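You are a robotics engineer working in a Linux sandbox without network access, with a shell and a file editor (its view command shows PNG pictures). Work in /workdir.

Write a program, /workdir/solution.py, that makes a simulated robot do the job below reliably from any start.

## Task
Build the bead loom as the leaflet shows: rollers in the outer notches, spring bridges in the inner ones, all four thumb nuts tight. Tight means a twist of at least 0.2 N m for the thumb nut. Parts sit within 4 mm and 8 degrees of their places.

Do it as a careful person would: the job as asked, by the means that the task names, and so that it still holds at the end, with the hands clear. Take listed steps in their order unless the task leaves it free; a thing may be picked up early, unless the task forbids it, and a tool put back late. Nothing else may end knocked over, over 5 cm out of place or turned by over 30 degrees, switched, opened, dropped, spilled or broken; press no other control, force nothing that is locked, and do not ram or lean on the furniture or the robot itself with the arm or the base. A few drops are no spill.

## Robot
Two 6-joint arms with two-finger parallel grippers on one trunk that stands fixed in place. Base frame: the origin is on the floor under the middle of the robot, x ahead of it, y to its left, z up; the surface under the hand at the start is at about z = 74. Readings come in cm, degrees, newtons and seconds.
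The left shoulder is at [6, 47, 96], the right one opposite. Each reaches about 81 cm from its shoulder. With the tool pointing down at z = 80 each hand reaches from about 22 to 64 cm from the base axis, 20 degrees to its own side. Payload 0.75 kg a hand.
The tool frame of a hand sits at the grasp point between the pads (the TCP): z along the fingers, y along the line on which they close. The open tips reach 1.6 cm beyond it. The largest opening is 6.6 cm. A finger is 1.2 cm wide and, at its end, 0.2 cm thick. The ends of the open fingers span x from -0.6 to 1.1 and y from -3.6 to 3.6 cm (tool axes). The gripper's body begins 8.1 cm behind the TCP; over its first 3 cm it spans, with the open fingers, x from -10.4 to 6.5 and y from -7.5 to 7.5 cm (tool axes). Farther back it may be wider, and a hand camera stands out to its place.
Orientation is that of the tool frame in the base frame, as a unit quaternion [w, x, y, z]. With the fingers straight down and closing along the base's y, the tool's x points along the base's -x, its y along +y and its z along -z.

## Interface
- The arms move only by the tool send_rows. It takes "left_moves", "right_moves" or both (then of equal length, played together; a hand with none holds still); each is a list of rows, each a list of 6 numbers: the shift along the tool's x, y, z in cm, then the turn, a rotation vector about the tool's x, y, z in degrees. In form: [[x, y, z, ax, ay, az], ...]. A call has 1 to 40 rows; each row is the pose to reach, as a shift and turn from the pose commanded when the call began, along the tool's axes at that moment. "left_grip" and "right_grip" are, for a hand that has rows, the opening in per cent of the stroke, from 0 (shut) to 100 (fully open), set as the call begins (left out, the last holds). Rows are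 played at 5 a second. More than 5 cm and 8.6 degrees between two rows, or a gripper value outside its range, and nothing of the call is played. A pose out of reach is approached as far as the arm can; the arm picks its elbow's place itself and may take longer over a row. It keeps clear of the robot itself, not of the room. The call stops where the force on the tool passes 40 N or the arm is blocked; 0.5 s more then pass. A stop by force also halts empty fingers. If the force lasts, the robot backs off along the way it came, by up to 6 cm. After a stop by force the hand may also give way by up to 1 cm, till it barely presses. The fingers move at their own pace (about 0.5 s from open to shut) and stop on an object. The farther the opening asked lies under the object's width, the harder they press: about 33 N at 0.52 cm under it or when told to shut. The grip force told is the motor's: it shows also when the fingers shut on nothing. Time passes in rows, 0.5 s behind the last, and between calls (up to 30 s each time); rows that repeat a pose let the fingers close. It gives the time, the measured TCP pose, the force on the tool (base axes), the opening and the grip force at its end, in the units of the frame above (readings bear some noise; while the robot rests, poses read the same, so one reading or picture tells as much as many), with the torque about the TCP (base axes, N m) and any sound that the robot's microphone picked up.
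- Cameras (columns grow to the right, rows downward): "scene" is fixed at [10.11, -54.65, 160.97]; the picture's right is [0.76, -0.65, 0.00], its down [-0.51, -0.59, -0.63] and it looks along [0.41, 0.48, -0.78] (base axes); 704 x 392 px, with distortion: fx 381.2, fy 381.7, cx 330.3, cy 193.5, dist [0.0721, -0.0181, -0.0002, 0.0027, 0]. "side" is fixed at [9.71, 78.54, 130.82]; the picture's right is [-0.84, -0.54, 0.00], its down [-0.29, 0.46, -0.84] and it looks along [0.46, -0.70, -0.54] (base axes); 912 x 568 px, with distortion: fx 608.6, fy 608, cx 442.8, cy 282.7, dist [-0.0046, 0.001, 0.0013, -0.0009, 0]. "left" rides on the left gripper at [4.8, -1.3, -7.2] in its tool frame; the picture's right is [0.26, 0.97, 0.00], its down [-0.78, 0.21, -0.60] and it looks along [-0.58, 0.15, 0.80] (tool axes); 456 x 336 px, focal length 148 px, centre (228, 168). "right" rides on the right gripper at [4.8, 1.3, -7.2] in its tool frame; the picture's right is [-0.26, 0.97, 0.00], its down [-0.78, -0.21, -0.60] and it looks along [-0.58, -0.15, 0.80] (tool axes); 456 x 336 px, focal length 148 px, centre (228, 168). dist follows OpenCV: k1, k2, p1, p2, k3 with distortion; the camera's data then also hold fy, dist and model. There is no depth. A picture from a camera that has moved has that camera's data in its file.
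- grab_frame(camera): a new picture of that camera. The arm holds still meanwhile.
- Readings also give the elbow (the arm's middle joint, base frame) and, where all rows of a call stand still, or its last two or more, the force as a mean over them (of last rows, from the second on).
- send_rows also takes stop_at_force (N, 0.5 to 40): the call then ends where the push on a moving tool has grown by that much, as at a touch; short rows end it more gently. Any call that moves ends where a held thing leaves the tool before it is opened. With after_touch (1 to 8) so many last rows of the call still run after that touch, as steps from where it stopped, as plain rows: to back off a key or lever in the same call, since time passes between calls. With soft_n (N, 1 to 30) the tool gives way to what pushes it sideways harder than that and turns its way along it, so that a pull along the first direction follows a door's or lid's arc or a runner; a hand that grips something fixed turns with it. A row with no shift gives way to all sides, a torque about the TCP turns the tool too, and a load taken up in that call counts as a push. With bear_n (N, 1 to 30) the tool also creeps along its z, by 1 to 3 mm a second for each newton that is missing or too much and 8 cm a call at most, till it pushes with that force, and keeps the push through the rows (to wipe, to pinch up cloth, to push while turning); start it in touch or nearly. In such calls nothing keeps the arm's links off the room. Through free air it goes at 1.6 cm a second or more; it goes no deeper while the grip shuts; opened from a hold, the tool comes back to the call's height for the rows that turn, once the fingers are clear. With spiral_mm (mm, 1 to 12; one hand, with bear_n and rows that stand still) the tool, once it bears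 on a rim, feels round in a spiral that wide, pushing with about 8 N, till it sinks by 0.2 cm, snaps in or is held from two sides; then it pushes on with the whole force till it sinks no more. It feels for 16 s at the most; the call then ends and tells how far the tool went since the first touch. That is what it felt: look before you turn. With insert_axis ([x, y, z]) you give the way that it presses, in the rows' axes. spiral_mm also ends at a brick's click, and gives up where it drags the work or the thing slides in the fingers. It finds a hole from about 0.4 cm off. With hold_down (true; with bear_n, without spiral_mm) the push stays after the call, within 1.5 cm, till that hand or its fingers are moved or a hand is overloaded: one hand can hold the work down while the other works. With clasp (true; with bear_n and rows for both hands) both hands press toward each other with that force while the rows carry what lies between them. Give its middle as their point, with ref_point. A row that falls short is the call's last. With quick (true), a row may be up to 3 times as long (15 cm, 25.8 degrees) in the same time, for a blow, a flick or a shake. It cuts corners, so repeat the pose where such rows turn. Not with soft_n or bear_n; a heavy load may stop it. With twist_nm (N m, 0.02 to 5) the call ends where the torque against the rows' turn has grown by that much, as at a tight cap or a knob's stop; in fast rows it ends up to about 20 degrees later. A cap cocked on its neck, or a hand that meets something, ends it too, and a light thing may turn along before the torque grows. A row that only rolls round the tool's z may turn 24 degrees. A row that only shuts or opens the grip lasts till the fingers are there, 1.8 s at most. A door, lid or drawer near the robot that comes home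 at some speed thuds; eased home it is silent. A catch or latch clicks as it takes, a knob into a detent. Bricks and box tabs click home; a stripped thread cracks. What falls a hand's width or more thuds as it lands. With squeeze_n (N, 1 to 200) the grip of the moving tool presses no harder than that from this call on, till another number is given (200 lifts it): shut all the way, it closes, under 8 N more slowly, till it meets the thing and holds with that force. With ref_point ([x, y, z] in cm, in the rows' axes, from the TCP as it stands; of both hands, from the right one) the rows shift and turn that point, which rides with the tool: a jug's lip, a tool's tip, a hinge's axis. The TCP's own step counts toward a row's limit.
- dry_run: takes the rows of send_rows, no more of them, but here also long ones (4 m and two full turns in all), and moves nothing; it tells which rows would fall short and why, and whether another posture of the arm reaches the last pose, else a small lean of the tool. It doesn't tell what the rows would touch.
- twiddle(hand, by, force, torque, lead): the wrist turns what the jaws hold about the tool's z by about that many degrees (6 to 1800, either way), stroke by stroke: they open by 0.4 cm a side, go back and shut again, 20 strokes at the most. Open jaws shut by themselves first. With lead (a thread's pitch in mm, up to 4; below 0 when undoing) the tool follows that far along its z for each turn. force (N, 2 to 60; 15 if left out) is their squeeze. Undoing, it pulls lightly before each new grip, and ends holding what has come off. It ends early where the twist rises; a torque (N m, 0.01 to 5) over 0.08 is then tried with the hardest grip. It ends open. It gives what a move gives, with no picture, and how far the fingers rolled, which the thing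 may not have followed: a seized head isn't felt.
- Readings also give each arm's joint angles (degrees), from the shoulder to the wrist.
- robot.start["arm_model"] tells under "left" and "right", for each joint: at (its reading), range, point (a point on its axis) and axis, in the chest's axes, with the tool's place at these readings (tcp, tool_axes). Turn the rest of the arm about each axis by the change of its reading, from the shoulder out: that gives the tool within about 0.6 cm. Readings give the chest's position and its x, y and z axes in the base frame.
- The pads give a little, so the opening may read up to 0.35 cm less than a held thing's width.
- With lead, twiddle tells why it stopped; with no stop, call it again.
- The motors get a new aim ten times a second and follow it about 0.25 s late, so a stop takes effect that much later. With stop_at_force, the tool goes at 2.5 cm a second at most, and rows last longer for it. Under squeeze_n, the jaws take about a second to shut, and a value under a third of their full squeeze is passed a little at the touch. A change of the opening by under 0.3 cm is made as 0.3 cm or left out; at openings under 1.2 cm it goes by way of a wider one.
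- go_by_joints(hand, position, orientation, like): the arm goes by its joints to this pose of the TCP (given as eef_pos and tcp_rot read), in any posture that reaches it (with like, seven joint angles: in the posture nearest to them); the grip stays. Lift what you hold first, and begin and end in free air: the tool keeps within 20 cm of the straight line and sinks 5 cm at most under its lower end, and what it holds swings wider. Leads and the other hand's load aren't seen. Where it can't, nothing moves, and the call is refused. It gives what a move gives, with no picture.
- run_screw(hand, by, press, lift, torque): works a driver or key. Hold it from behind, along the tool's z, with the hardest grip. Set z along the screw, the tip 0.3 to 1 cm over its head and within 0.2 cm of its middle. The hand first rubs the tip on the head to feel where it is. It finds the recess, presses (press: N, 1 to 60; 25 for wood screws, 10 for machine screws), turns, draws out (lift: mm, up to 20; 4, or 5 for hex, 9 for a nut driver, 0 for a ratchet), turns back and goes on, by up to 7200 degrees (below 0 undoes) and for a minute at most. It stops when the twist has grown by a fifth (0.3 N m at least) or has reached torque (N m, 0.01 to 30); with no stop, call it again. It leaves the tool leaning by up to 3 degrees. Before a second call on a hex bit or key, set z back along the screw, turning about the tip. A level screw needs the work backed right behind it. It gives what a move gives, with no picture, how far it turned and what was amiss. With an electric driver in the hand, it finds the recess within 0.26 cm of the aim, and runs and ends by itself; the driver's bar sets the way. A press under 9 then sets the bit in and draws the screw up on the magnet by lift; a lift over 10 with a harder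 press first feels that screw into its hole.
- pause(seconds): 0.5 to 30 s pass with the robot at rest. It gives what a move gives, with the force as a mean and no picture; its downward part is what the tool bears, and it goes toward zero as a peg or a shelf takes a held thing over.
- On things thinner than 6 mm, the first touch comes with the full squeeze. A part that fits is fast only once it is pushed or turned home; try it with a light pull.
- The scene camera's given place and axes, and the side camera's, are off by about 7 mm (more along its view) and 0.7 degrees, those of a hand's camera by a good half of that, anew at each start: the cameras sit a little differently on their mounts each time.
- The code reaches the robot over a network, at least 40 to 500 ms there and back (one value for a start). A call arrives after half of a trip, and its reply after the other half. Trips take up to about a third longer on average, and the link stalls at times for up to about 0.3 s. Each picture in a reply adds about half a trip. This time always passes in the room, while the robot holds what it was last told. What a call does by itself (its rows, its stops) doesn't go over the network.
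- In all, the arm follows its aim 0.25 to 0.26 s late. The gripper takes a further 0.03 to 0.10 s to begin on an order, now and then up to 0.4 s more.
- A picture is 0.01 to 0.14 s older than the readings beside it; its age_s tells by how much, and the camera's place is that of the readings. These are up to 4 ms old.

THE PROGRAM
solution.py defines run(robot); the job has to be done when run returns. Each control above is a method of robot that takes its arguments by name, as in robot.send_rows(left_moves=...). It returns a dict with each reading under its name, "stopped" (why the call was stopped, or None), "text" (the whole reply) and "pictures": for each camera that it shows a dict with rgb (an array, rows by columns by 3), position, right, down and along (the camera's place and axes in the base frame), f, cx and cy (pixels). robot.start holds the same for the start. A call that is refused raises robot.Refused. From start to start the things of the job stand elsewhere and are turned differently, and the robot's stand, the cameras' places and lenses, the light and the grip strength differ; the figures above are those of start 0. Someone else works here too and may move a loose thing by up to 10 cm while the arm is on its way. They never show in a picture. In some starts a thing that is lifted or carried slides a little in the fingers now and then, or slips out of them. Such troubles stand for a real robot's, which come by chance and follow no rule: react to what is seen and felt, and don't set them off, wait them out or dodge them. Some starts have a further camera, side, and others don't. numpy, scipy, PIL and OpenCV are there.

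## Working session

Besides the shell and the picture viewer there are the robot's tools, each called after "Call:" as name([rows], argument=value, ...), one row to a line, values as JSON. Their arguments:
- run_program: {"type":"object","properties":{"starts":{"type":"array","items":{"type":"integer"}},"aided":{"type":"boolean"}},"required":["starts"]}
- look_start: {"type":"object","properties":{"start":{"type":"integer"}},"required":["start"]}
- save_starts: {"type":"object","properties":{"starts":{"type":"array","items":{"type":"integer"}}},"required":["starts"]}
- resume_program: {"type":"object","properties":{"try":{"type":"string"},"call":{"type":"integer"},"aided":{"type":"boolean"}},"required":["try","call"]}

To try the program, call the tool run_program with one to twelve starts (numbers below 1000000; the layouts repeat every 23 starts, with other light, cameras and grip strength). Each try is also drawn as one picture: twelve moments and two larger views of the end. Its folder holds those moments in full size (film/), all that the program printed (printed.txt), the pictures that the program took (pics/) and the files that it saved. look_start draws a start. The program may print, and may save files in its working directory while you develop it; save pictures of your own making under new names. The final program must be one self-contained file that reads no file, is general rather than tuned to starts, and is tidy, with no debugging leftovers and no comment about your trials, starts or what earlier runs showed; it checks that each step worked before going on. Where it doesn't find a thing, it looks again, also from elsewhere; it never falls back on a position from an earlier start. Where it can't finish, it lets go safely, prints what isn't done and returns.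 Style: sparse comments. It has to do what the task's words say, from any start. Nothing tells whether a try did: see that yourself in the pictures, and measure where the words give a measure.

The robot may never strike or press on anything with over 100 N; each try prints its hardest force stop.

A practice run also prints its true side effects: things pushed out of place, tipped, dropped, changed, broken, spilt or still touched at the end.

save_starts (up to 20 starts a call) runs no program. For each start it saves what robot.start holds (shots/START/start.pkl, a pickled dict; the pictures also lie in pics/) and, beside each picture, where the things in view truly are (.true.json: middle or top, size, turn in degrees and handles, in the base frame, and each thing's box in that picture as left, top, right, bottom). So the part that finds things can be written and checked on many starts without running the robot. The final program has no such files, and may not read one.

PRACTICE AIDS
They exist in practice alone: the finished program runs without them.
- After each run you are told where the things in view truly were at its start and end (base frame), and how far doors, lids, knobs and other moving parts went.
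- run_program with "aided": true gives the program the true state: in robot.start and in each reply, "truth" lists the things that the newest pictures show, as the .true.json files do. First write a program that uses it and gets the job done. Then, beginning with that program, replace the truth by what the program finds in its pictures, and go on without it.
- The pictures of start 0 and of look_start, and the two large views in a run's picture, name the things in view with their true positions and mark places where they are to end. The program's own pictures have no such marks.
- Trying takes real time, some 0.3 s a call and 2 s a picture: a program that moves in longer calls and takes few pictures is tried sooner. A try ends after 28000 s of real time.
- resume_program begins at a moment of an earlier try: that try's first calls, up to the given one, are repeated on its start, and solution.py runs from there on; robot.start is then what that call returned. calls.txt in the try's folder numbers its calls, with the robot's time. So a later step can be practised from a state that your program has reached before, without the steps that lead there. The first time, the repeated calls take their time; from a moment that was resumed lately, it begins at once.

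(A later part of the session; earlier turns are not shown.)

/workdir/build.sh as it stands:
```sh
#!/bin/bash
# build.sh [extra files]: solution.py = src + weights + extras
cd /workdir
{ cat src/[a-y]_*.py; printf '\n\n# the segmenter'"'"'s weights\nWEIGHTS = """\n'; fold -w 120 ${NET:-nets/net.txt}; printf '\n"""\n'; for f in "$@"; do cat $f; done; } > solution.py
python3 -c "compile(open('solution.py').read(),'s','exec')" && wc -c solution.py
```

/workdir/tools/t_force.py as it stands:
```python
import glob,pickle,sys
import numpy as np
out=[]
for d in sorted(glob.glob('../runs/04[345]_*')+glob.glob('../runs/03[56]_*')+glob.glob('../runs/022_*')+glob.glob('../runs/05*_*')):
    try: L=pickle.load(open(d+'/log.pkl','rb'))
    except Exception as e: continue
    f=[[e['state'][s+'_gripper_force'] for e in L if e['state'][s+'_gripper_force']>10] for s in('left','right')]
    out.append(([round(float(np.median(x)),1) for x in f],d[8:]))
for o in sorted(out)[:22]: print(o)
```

Call:
run_program(starts=[182,216,223,116,277,278], aided=true)

```text
start 182: the program ran to its end; ended at 2558 s after 1233 calls; force stops 0; side effects: none; picture: runs/050_start182/film.png
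truly, at the start (base frame, cm): loom base middle [43.8, -5.9, 78.4], turned 62.0 degrees; warp roller middle [34.0, 28.8, 75.9], turned 87.0 degrees; spring bridge middle [40.6, 25.2, 76.3], turned -88.0 degrees; loom cheek middle [53.3, 17.9, 77.5], turned -88.0 degrees; clamp bar middle [47.6, 17.7, 75.3], turned -88.0 degrees; loom cheek middle [52.9, 32.2, 77.5], turned -54.0 degrees; clamp bar middle [40.4, 20.4, 75.3], turned -11.0 degrees; warp roller middle [39.5, -43.0, 75.9], turned -90.0 degrees; spring bridge middle [39.5, -38.0, 76.3], turned -90.0 degrees; loom cheek middle [52.0, -30.3, 77.5], turned -90.0 degrees; clamp bar middle [46.3, -30.3, 75.3], turned -90.0 degrees; loom cheek middle [61.6, -43.0, 76.7], turned -133.0 degrees; clamp bar middle [40.8, -30.3, 75.3], turned -90.0 degrees; thumb nut middle [32.4, 15.5, 75.2], turned 150.0 degrees; thumb nut middle [43.6, 30.1, 75.5], turned 122.0 degrees; thumb nut middle [34.6, -25.7, 75.5], turned -141.0 degrees
truly, at the end (base frame, cm): loom base middle [35.1, -2.8, 78.4], turned 85.0 degrees; warp roller middle [36.4, 8.9, 80.0], turned 85.0 degrees; spring bridge middle [36.0, 5.3, 81.1], turned -95.0 degrees; loom cheek middle [40.8, 6.7, 78.2], turned -96.0 degrees; clamp bar middle [40.8, 6.7, 81.0], turned -96.0 degrees; loom cheek middle [31.3, 7.6, 78.2], turned -95.0 degrees; clamp bar middle [31.3, 7.6, 81.0], turned -96.0 degrees; warp roller middle [34.0, -14.5, 80.0], turned -96.0 degrees; spring bridge middle [34.3, -10.8, 81.1], turned -96.0 degrees; loom cheek middle [39.0, -13.2, 78.2], turned -95.0 degrees; clamp bar middle [38.9, -13.2, 81.0], turned -96.0 degrees; loom cheek middle [29.4, -12.2, 78.2], turned -96.0 degrees; clamp bar middle [29.4, -12.2, 81.0], turned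 -97.0 degrees; thumb nut middle [40.8, 6.7, 82.3], turned 19.0 degrees; thumb nut middle [31.3, 7.6, 82.3], turned 31.0 degrees; thumb nut middle [29.4, -12.3, 82.3], turned -152.0 degrees
The loom is built and all four nuts are tight.
seated ccccrrbbbbbbnnnn cpu 91 ['239392']

start 216: the program ran to its end; ended at 2787 s after 1361 calls; force stops 0; side effects: none; picture: runs/050_start216/film.png
truly, at the start (base frame, cm): loom base middle [39.7, -2.1, 78.4], turned 126.0 degrees; warp roller middle [53.4, 35.4, 75.9], turned -114.0 degrees; spring bridge middle [44.5, 30.0, 76.3], turned -90.0 degrees; loom cheek middle [57.1, 27.7, 77.5], turned 140.0 degrees; clamp bar middle [44.9, 24.2, 75.3], turned 93.0 degrees; loom cheek middle [67.9, 34.6, 76.7], turned 56.0 degrees; clamp bar middle [35.3, 23.5, 74.5], turned -90.0 degrees; warp roller middle [44.5, -38.0, 75.9], turned -90.0 degrees; spring bridge middle [44.5, -33.0, 76.3], turned -90.0 degrees; loom cheek middle [57.5, -21.1, 77.5], turned 74.0 degrees; clamp bar middle [51.1, -22.4, 75.3], turned -86.0 degrees; loom cheek middle [58.4, -32.4, 77.5], turned -42.0 degrees; clamp bar middle [42.5, -26.9, 75.3], turned -5.0 degrees; thumb nut middle [33.5, 17.2, 74.7], turned 49.0 degrees; thumb nut middle [40.5, 22.2, 75.5], turned -15.0 degrees; thumb nut middle [35.5, -30.9, 74.8], turned 42.0 degrees
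truly, at the end (base frame, cm): loom base middle [36.0, 0.1, 78.4], turned 84.0 degrees; warp roller middle [37.1, 11.8, 80.0], turned -95.0 degrees; spring bridge middle [36.8, 8.2, 81.1], turned -95.0 degrees; loom cheek middle [32.2, 10.5, 78.2], turned 84.0 degrees; clamp bar middle [32.2, 10.4, 81.0], turned 85.0 degrees; loom cheek middle [41.7, 9.5, 78.2], turned -95.0 degrees; clamp bar middle [41.8, 9.5, 81.0], turned 84.0 degrees; warp roller middle [34.9, -11.7, 80.0], turned -96.0 degrees; spring bridge middle [35.3, -8.1, 81.1], turned -96.0 degrees; loom cheek middle [39.8, -10.4, 78.2], turned 84.0 degrees; clamp bar middle [39.7, -10.3, 81.0], turned -96.0 degrees; loom cheek middle [30.2, -9.4, 78.2], turned 84.0 degrees; clamp bar middle [30.2, -9.4, 81.0], turned 85.0 degrees; thumb nut middle [41.7, 9.5, 82.3], turned 36.0 degrees; thumb nut middle [32.2, 10.5, 82.3], turned -73.0 degrees; thumb nut middle [39.8, -10.4, 82.3], turned 72.0 degrees
Trying again: the bar is no longer where it was
Trying again: the bar does not go into its seat
The loom is built and all four nuts are tight.
seated ccccrrbbbbbbnnnn cpu 115 ['236984']

start 223: the program ran to its end; ended at 3264 s after 1337 calls; force stops 0; side effects: none; picture: runs/050_start223/film.png
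truly, at the start (base frame, cm): loom base middle [42.9, -1.5, 78.4], turned -24.0 degrees; warp roller middle [45.5, 34.1, 75.9], turned -87.0 degrees; spring bridge middle [45.8, 29.1, 76.3], turned -87.0 degrees; loom cheek middle [58.7, 22.2, 77.5], turned -87.0 degrees; clamp bar middle [53.0, 21.8, 75.3], turned -87.0 degrees; loom cheek middle [58.2, 36.0, 77.5], turned 152.0 degrees; clamp bar middle [46.2, 21.8, 75.3], turned 95.0 degrees; warp roller middle [45.6, -38.8, 75.9], turned -89.0 degrees; spring bridge middle [45.5, -33.8, 76.3], turned -89.0 degrees; loom cheek middle [57.9, -25.9, 77.5], turned -89.0 degrees; clamp bar middle [52.2, -26.0, 75.3], turned -89.0 degrees; loom cheek middle [71.0, -37.7, 76.7], turned 66.0 degrees; clamp bar middle [46.7, -26.1, 75.3], turned -89.0 degrees; thumb nut middle [31.2, 19.1, 74.7], turned -58.0 degrees; thumb nut middle [41.6, 23.7, 75.5], turned 93.0 degrees; thumb nut middle [40.8, -23.5, 75.5], turned 91.0 degrees
truly, at the end (base frame, cm): loom base middle [36.6, 0.4, 78.4], turned -82.0 degrees; warp roller middle [35.0, 12.1, 80.0], turned -82.0 degrees; spring bridge middle [35.4, 8.5, 81.1], turned -82.0 degrees; loom cheek middle [39.9, 11.0, 78.2], turned -82.0 degrees; clamp bar middle [39.9, 10.9, 81.0], turned -83.0 degrees; loom cheek middle [30.4, 9.6, 78.2], turned 98.0 degrees; clamp bar middle [30.4, 9.6, 81.0], turned 98.0 degrees; warp roller middle [38.4, -11.3, 80.0], turned -82.0 degrees; spring bridge middle [37.6, -7.6, 81.1], turned -82.0 degrees; loom cheek middle [33.2, -10.1, 78.2], turned -82.0 degrees; clamp bar middle [33.2, -10.1, 81.0], turned -83.0 degrees; loom cheek middle [42.7, -8.8, 78.2], turned 98.0 degrees; clamp bar middle [42.7, -8.8, 81.0], turned -81.0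 degrees; thumb nut middle [30.4, 9.7, 82.3], turned -103.0 degrees; thumb nut middle [39.9, 11.0, 82.3], turned 48.0 degrees; thumb nut middle [42.7, -8.8, 82.3], turned 130.0 degrees
Trying again: the hand did not get there: stopped in row 29 (left hand): the held thing left the tool; the commanded pose is now the measured one
Trying again: the bridge has slipped out
Trying again: there is nowhere to put the bridge
The loom is built and all four nuts are tight.
seated ccccrrbbbbbbnnnn cpu 107 ['236888']

start 116: the program ran to its end; ended at 2963 s after 1206 calls; force stops 0; side effects: none; picture: runs/050_start116/film.png
truly, at the start (base frame, cm): loom base middle [48.4, 4.8, 78.4], turned -161.0 degrees; warp roller middle [42.4, 60.1, 75.1], turned -115.0 degrees; spring bridge middle [44.5, 40.0, 76.3], turned -90.0 degrees; loom cheek middle [57.0, 32.3, 77.5], turned -90.0 degrees; clamp bar middle [52.8, 34.4, 75.3], turned -68.0 degrees; loom cheek middle [56.9, 44.7, 77.5], turned -45.0 degrees; clamp bar middle [44.7, 32.9, 75.3], turned -117.0 degrees; warp roller middle [47.4, -33.4, 75.1], turned 101.0 degrees; spring bridge middle [44.5, -23.0, 76.3], turned -90.0 degrees; loom cheek middle [57.0, -15.3, 77.5], turned -90.0 degrees; clamp bar middle [51.7, -17.1, 75.3], turned 73.0 degrees; loom cheek middle [57.0, -25.7, 77.5], turned -90.0 degrees; clamp bar middle [45.6, -10.5, 75.3], turned -7.0 degrees; thumb nut middle [28.7, 25.7, 74.7], turned 138.0 degrees; thumb nut middle [38.0, 32.7, 75.5], turned -124.0 degrees; thumb nut middle [35.6, -22.6, 74.8], turned 95.0 degrees
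truly, at the end (base frame, cm): loom base middle [32.5, 6.7, 78.4], turned -102.0 degrees; warp roller middle [35.1, 18.2, 80.0], turned -102.0 degrees; spring bridge middle [34.3, 14.6, 81.1], turned -102.0 degrees; loom cheek middle [39.3, 15.4, 78.2], turned -102.0 degrees; clamp bar middle [30.0, 17.4, 81.0], turned -102.0 degrees; loom cheek middle [30.0, 17.4, 78.2], turned -102.0 degrees; clamp bar middle [39.4, 15.4, 81.0], turned 77.0 degrees; warp roller middle [30.1, -4.9, 80.0], turned 77.0 degrees; spring bridge middle [30.8, -1.2, 81.1], turned -102.0 degrees; loom cheek middle [35.2, -4.1, 78.2], turned 78.0 degrees; clamp bar middle [25.7, -2.0, 81.0], turned 77.0 degrees; loom cheek middle [25.8, -2.1, 78.2], turned -102.0 degrees; clamp bar middle [35.1, -4.1, 81.0], turned 76.0 degrees; thumb nut middle [29.9, 17.5, 82.3], turned 106.0 degrees; thumb nut middle [39.3, 15.4, 82.3], turned 159.0 degrees; thumb nut middle [35.1, -4.1, 82.3], turned 128.0 degrees
Trying again: the hand did not get there: stopped in row 26 (left hand): the held thing left the tool; the commanded pose is now the measured one
The loom is built and all four nuts are tight.
seated ccccrrbbbbbbnnnn cpu 93 ['235784']

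start 277: the program ran to its end; ended at 2401 s after 1132 calls; force stops 0; side effects: none; picture: runs/050_start277/film.png
truly, at the start (base frame, cm): loom base middle [48.4, 4.8, 78.4], turned -161.0 degrees; warp roller middle [42.4, 60.1, 75.1], turned -115.0 degrees; spring bridge middle [44.5, 40.0, 76.3], turned -90.0 degrees; loom cheek middle [57.0, 32.3, 77.5], turned -90.0 degrees; clamp bar middle [52.8, 34.4, 75.3], turned -68.0 degrees; loom cheek middle [56.9, 44.7, 77.5], turned -45.0 degrees; clamp bar middle [44.7, 32.9, 75.3], turned -117.0 degrees; warp roller middle [47.4, -33.4, 75.1], turned 101.0 degrees; spring bridge middle [44.5, -23.0, 76.3], turned -90.0 degrees; loom cheek middle [57.0, -15.3, 77.5], turned -90.0 degrees; clamp bar middle [51.7, -17.1, 75.3], turned 73.0 degrees; loom cheek middle [57.0, -25.7, 77.5], turned -90.0 degrees; clamp bar middle [45.6, -10.5, 75.3], turned -7.0 degrees; thumb nut middle [28.7, 25.7, 74.7], turned 138.0 degrees; thumb nut middle [38.0, 32.7, 75.5], turned -124.0 degrees; thumb nut middle [35.6, -22.6, 74.8], turned 95.0 degrees
truly, at the end (base frame, cm): loom base middle [31.1, 7.6, 78.4], turned -100.0 degrees; warp roller middle [33.3, 19.2, 80.0], turned -101.0 degrees; spring bridge middle [32.7, 15.6, 81.1], turned -101.0 degrees; loom cheek middle [37.7, 16.6, 78.2], turned -101.0 degrees; clamp bar middle [28.2, 18.3, 81.0], turned -100.0 degrees; loom cheek middle [28.2, 18.3, 78.2], turned -101.0 degrees; clamp bar middle [37.7, 16.6, 81.0], turned 80.0 degrees; warp roller middle [29.1, -4.0, 80.0], turned 79.0 degrees; spring bridge middle [29.8, -0.4, 81.1], turned -100.0 degrees; loom cheek middle [34.1, -3.1, 78.2], turned -101.0 degrees; clamp bar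 middle [34.0, -3.1, 81.0], turned 78.0 degrees; loom cheek middle [24.6, -1.4, 78.2], turned -100.0 degrees; clamp bar middle [24.6, -1.4, 81.0], turned 79.0 degrees; thumb nut middle [28.2, 18.3, 82.3], turned 78.0 degrees; thumb nut middle [37.7, 16.6, 82.3], turned 137.0 degrees; thumb nut middle [34.0, -3.1, 82.3], turned 81.0 degrees
The loom is built and all four nuts are tight.
seated ccccrrbbbbbbnnnn cpu 81 ['235480']

start 278: the program ran to its end; ended at 2581 s after 1257 calls; force stops 0; side effects: none; picture: runs/050_start278/film.png
truly, at the start (base frame, cm): loom base middle [51.1, -0.2, 78.4], turned -32.0 degrees; warp roller middle [49.5, 35.0, 75.9], turned -90.0 degrees; spring bridge middle [44.5, 22.5, 76.3], turned 149.0 degrees; loom cheek middle [62.0, 22.3, 77.5], turned -90.0 degrees; clamp bar middle [56.3, 22.3, 75.3], turned -90.0 degrees; loom cheek middle [74.0, 35.1, 76.7], turned -158.0 degrees; clamp bar middle [50.8, 22.3, 75.3], turned -90.0 degrees; warp roller middle [35.0, -49.0, 75.1], turned 39.0 degrees; spring bridge middle [49.1, -33.3, 76.3], turned -92.0 degrees; loom cheek middle [62.7, -17.8, 76.7], turned -158.0 degrees; clamp bar middle [40.9, -20.9, 74.9], turned 81.0 degrees; loom cheek middle [64.2, -37.0, 77.5], turned -90.0 degrees; clamp bar middle [55.3, -38.3, 75.3], turned -173.0 degrees; thumb nut middle [34.2, 20.2, 74.7], turned -7.0 degrees; thumb nut middle [61.2, 38.5, 75.1], turned -93.0 degrees; thumb nut middle [58.4, -25.6, 75.5], turned 13.0 degrees
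truly, at the end (base frame, cm): loom base middle [38.2, 0.6, 78.4], turned -91.0 degrees; warp roller middle [38.6, 12.4, 80.0], turned -91.0 degrees; spring bridge middle [38.4, 8.7, 81.1], turned 89.0 degrees; loom cheek middle [33.7, 10.7, 78.2], turned -91.0 degrees; clamp bar middle [43.3, 10.5, 81.0], turned -93.0 degrees; loom cheek middle [43.2, 10.5, 78.2], turned 89.0 degrees; clamp bar middle [33.7, 10.6, 81.0], turned -92.0 degrees; warp roller middle [38.2, -11.2, 80.0], turned 89.0 degrees; spring bridge middle [38.0, -7.5, 81.1], turned -91.0 degrees; loom cheek middle [42.8, -9.5, 78.2], turned -91.0 degrees; clamp bar middle [33.3, -9.3, 81.0], turned 89.0 degrees; loom cheek middle [33.3, -9.3, 78.2], turned -91.0 degrees; clamp bar middle [42.9, -9.4, 81.0], turned -91.0 degrees; thumb nut middle [33.6, 10.7, 82.3], turned -48.0 degrees; thumb nut middle [43.2, 10.5, 82.3], turned -76.0 degrees; thumb nut middle [33.3, -9.3, 82.3], turned 1.0 degrees
Trying again: the fingers did not close on the bar
Trying again: the nut has missed the stud
The loom is built and all four nuts are tight.
seated ccccrrbbbbbbnnnn cpu 113 ['241964']
```

```bash
cd /workdir; for d in runs/050_*; do echo $d; grep NUT $d/dev.txt | sed 's/truth.*//' | cut -c1-600; grep -i "crack\|sound" $d/dev.txt | head -3; done; cd tools; python3 t_force.py 2>/dev/null | grep 050
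```

```text
runs/050_start116
[840 1794s] NUT [-10.   -4.8] True y253 5 y291 3 y330 5 y6 1 y42 3 y79 6 y123 y252 16 10 6 5 0 16 24 24 25 23 25 21 27 24 26 20 28 y239 23 24 21 25 23 24 21 22 21 18 7 17 14 11 -1 11 18 y233 7 15 18 28 26 27 25 24 21 end y229 base moved [-0.45 -0.32 -2.48] 
[960 2177s] NUT [-10.    4.8] True y? 6 y? 6 y? 3 y? 3 y? 8 y? 2 y? y? 23 25 24 25 24 26 28 28 28 26 24 30 22 19 22 19 26 y? 15 13 -2 8 19 19 18 27 28 28 25 28 28 28 20 y? base moved [-0.69 -0.35 -0.89] 
[1090 2579s] NUT [10.  -4.8] True y284 6 y322 4 y359 -1 y33 3 y69 5 y106 4 y144 y282 14 11 3 12 23 15 27 23 25 21 26 23 26 24 19 23 23 y270 22 24 27 23 17 21 20 12 12 10 6 6 18 27 21 27 27 y264 19 17 30 27 25 26 end y261 base moved [-0.13  0.3   0.51] 
[1205 2959s] NUT [10.   4.8] True y234 6 y268 6 y304 4 y343 10 y23 7 y59 3 y95 y231 16 24 30 32 22 25 26 26 28 20 23 27 27 24 24 25 22 y215 23 18 12 6 2 8 26 23 28 26 26 28 27 30 30 26 end y208 base moved [ 0.23  1.15 -1.96] 
runs/050_start182
[729 1293s] NUT [-10.   -4.8] True y? 3 y? 7 y? 5 y? 5 y? 2 y? 6 y? y? 15 16 12 4 14 15 24 31 28 20 28 14 24 20 22 22 24 y? 30 25 28 27 22 22 22 21 20 21 20 16 13 12 6 13 22 y? 15 28 24 26 32 30 y? base moved [-0.35 -0.07 -1.91] 
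[863 1665s] NUT [-10.    4.8] True y161 7 y201 4 y238 -4 y274 7 y311 4 y349 0 y26 y145 23 18 28 15 16 18 15 14 5 7 7 16 24 21 22 26 25 y137 7 17 22 25 25 25 22 22 21 24 26 25 16 20 17 15 14 y126 16 12 10 3 19 17 26 23 19 24 24 23 20 20 end y123 base moved [-0.66 -0.86 -0.29] 
[1076 2159s] NUT [10.  -4.8] True y315 4 y352 3 y28 7 y66 6 y101 6 y138 2 y174 y313 22 18 15 14 10 6 6 11 14 23 26 26 21 28 24 24 25 y304 19 22 20 28 27 28 27 23 23 19 21 21 16 19 14 15 3 y296 8 4 14 25 22 21 19 24 22 end y294 base moved [-0.01  0.19  0.94] 
[1232 2554s] NUT [10.   4.8] True y330 -3 y4 4 y42 6 y79 4 y119 1 y155 5 y191 y330 19 18 32 22 16 25 14 28 20 15 15 14 7 1 12 11 20 y322 5 12 18 25 25 24 20 23 22 22 23 18 23 18 17 17 12 y312 13 13 13 7 8 16 21 24 23 24 23 25 22 22 21 17 18 y306 25 17 22 end y306 base moved [ 0.01  1.42 -2.3 ] 
runs/050_start216
[856 1537s] NUT [-10.   -4.8] True y224 4 y263 6 y303 5 y341 8 y15 5 y50 4 y89 y220 24 24 23 15 19 19 18 17 11 3 4 2 16 21 21 21 30 y214 12 22 24 28 27 23 28 26 26 21 25 27 22 28 20 28 25 y202 14 18 11 5 16 23 25 27 end y201 base moved [ 0.12  1.79 -3.68] 
[1019 1940s] NUT [-10.    4.8] True y332 1 y9 4 y48 1 y84 -1 y119 8 y155 3 y194 y329 15 15 8 6 13 18 19 17 21 22 23 28 28 23 24 28 22 y317 28 28 24 27 19 19 19 23 17 19 20 19 16 17 16 10 4 y310 10 20 end y310 base moved [-0.05  0.39  0.74] 
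[1170 2338s] NUT [10.  -4.8] True y? 3 y? 5 y? 2 y? 8 y? -1 y? 1 y? y? 10 22 22 15 27 27 27 24 24 28 21 26 28 28 28 27 26 y? 26 21 22 16 18 16 9 5 15 24 22 26 26 28 27 31 27 y? base moved [-0.82 -0.5  -2.65] 
[1360 2781s] NUT [10.   4.8] True y13 3 y51 6 y86 7 y122 2 y159 8 y198 5 y236 y9 11 3 2 12 19 21 18 33 22 24 23 19 26 16 22 15 14 y1 23 15 19 15 11 6 4 11 20 26 21 22 16 24 21 22 18 y355 26 27 28 22 22 20 26 23 19 20 17 15 13 5 3 16 20 y349 14 20 28 24 28 end y348 base moved [-0.63 -0.06 -3.18] 
runs/050_start223
[834 1836s] NUT [-10.   -4.8] True y0 7 y40 1 y80 3 y113 8 y148 2 y185 10 y226 y359 22 19 20 21 20 18 17 5 2 3 17 24 21 28 27 20 28 y350 26 24 27 24 32 32 28 31 24 28 27 28 28 24 23 19 end y338 base moved [-0.39  1.27 -3.52] 
[1001 2309s] NUT [-10.    4.8] True y155 4 y189 2 y225 3 y261 0 y299 -1 y336 3 y10 y154 25 19 16 23 26 16 18 15 13 10 9 8 5 11 25 19 22 y144 8 11 21 26 23 27 28 22 30 25 20 24 24 21 27 20 16 y132 16 11 8 6 15 15 23 21 24 28 28 end y129 base moved [0.04 0.39 0.55] 
[1168 2787s] NUT [10.  -4.8] True y? -1 y? 7 y? -4 y? 4 y? 5 y? 5 y? y? 6 7 9 14 23 17 34 18 24 22 20 20 24 19 20 11 11 y? 17 20 16 11 10 4 18 22 19 22 24 22 28 19 19 20 20 y? 28 23 28 22 27 24 21 y? base moved [-0.89 -0.44 -2.91] 
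[1336 3257s] NUT [10.   4.8] True y234 -1 y272 0 y310 3 y345 5 y21 -2 y59 0 y98 y230 10 10 1 6 9 19 17 21 18 12 19 15 23 26 23 20 22 y219 26 19 22 21 24 20 19 17 15 16 13 11 8 2 9 19 18 y213 20 18 24 26 end y212 base moved [-0.3   0.02 -1.49] 
runs/050_start277
[774 1356s] NUT [-10.   -4.8] True y204 3 y238 4 y274 7 y310 2 y350 0 y26 2 y61 y212 9 15 18 22 16 22 14 13 16 12 6 18 20 16 27 23 18 y197 12 22 23 28 24 30 28 27 25 24 27 31 25 36 33 32 end y180 base moved [-0.44 -0.   -1.84] 
[900 1704s] NUT [-10.    4.8] True y? 3 y? 5 y? 6 y? 6 y? 4 y? 4 y? y? 11 6 13 15 27 23 17 43 24 26 25 28 26 27 27 34 32 y? 32 25 32 32 26 32 33 33 31 34 31 36 25 30 26 y? base moved [-1.72 -0.49 -3.72] 
[1018 2052s] NUT [10.  -4.8] True y268 9 y303 4 y340 3 y20 0 y56 8 y91 5 y127 y267 28 28 20 24 24 26 23 24 25 28 27 33 27 28 23 26 27 y245 22 15 11 3 13 31 26 28 31 28 26 33 34 33 end y237 base moved [0.   0.24 0.08] 
[1131 2398s] NUT [10.   4.8] True y205 7 y242 5 y284 1 y319 3 y356 7 y33 7 y71 y208 26 22 24 20 26 20 31 28 28 23 25 22 25 22 22 19 16 y190 5 13 21 28 24 28 30 23 31 28 27 40 31 36 35 end y178 base moved [ 0.36  2.31 -4.36] 
runs/050_start278
[742 1361s] NUT [-10.   -4.8] True y70 1 y105 1 y142 5 y183 3 y217 3 y251 4 y286 y73 18 13 24 23 24 31 25 22 30 28 28 28 28 36 28 27 28 y51 23 15 19 11 14 25 26 28 34 32 30 33 31 32 end y42 base moved [ 0.15  1.06 -1.79] 
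[1015 1898s] NUT [-10.    4.8] True y44 3 y79 1 y115 7 y151 4 y188 4 y226 1 y261 y35 15 14 26 28 20 25 23 28 30 25 27 27 28 31 30 28 35 y17 34 37 36 end y14 base moved [ 0.02  0.12 -0.57] 
[1137 2249s] NUT [10.  -4.8] True y118 7 y154 1 y191 5 y230 3 y266 5 y302 5 y338 y125 17 21 22 18 27 23 21 25 22 22 23 14 19 12 21 15 32 y109 19 22 28 26 28 32 33 28 28 30 26 34 35 32 32 31 end y91 base moved [-0.86 -0.26 -1.8 ] 
[1256 2575s] NUT [10.   4.8] True y? 2 y? 3 y? 1 y? 4 y? -2 y? 4 y? y? 19 15 8 20 17 21 20 22 26 23 30 27 26 27 24 30 30 y? 34 31 31 33 34 31 30 34 35 34 y? base moved [-0.33 -0.14 -1.87] 
([20.0, 20.0], '050_start182')
([22.0, 21.9], '050_start216')
([22.9, 22.9], '050_start223')
([23.1, 23.0], '050_start116')
```

```bash
cd /workdir; ./build.sh; python3 -m py_compile solution.py; cp solution.py final_v2.py; awk 'length>120' solution.py | wc -l; diff final_v1.py final_v2.py | grep -c '^[<>]'; grep -n "truth\|open(\|pickle" solution.py | cut -c1-100 | head; cp -r src src_ctx16
```

```text
302938 solution.py
0
35
```

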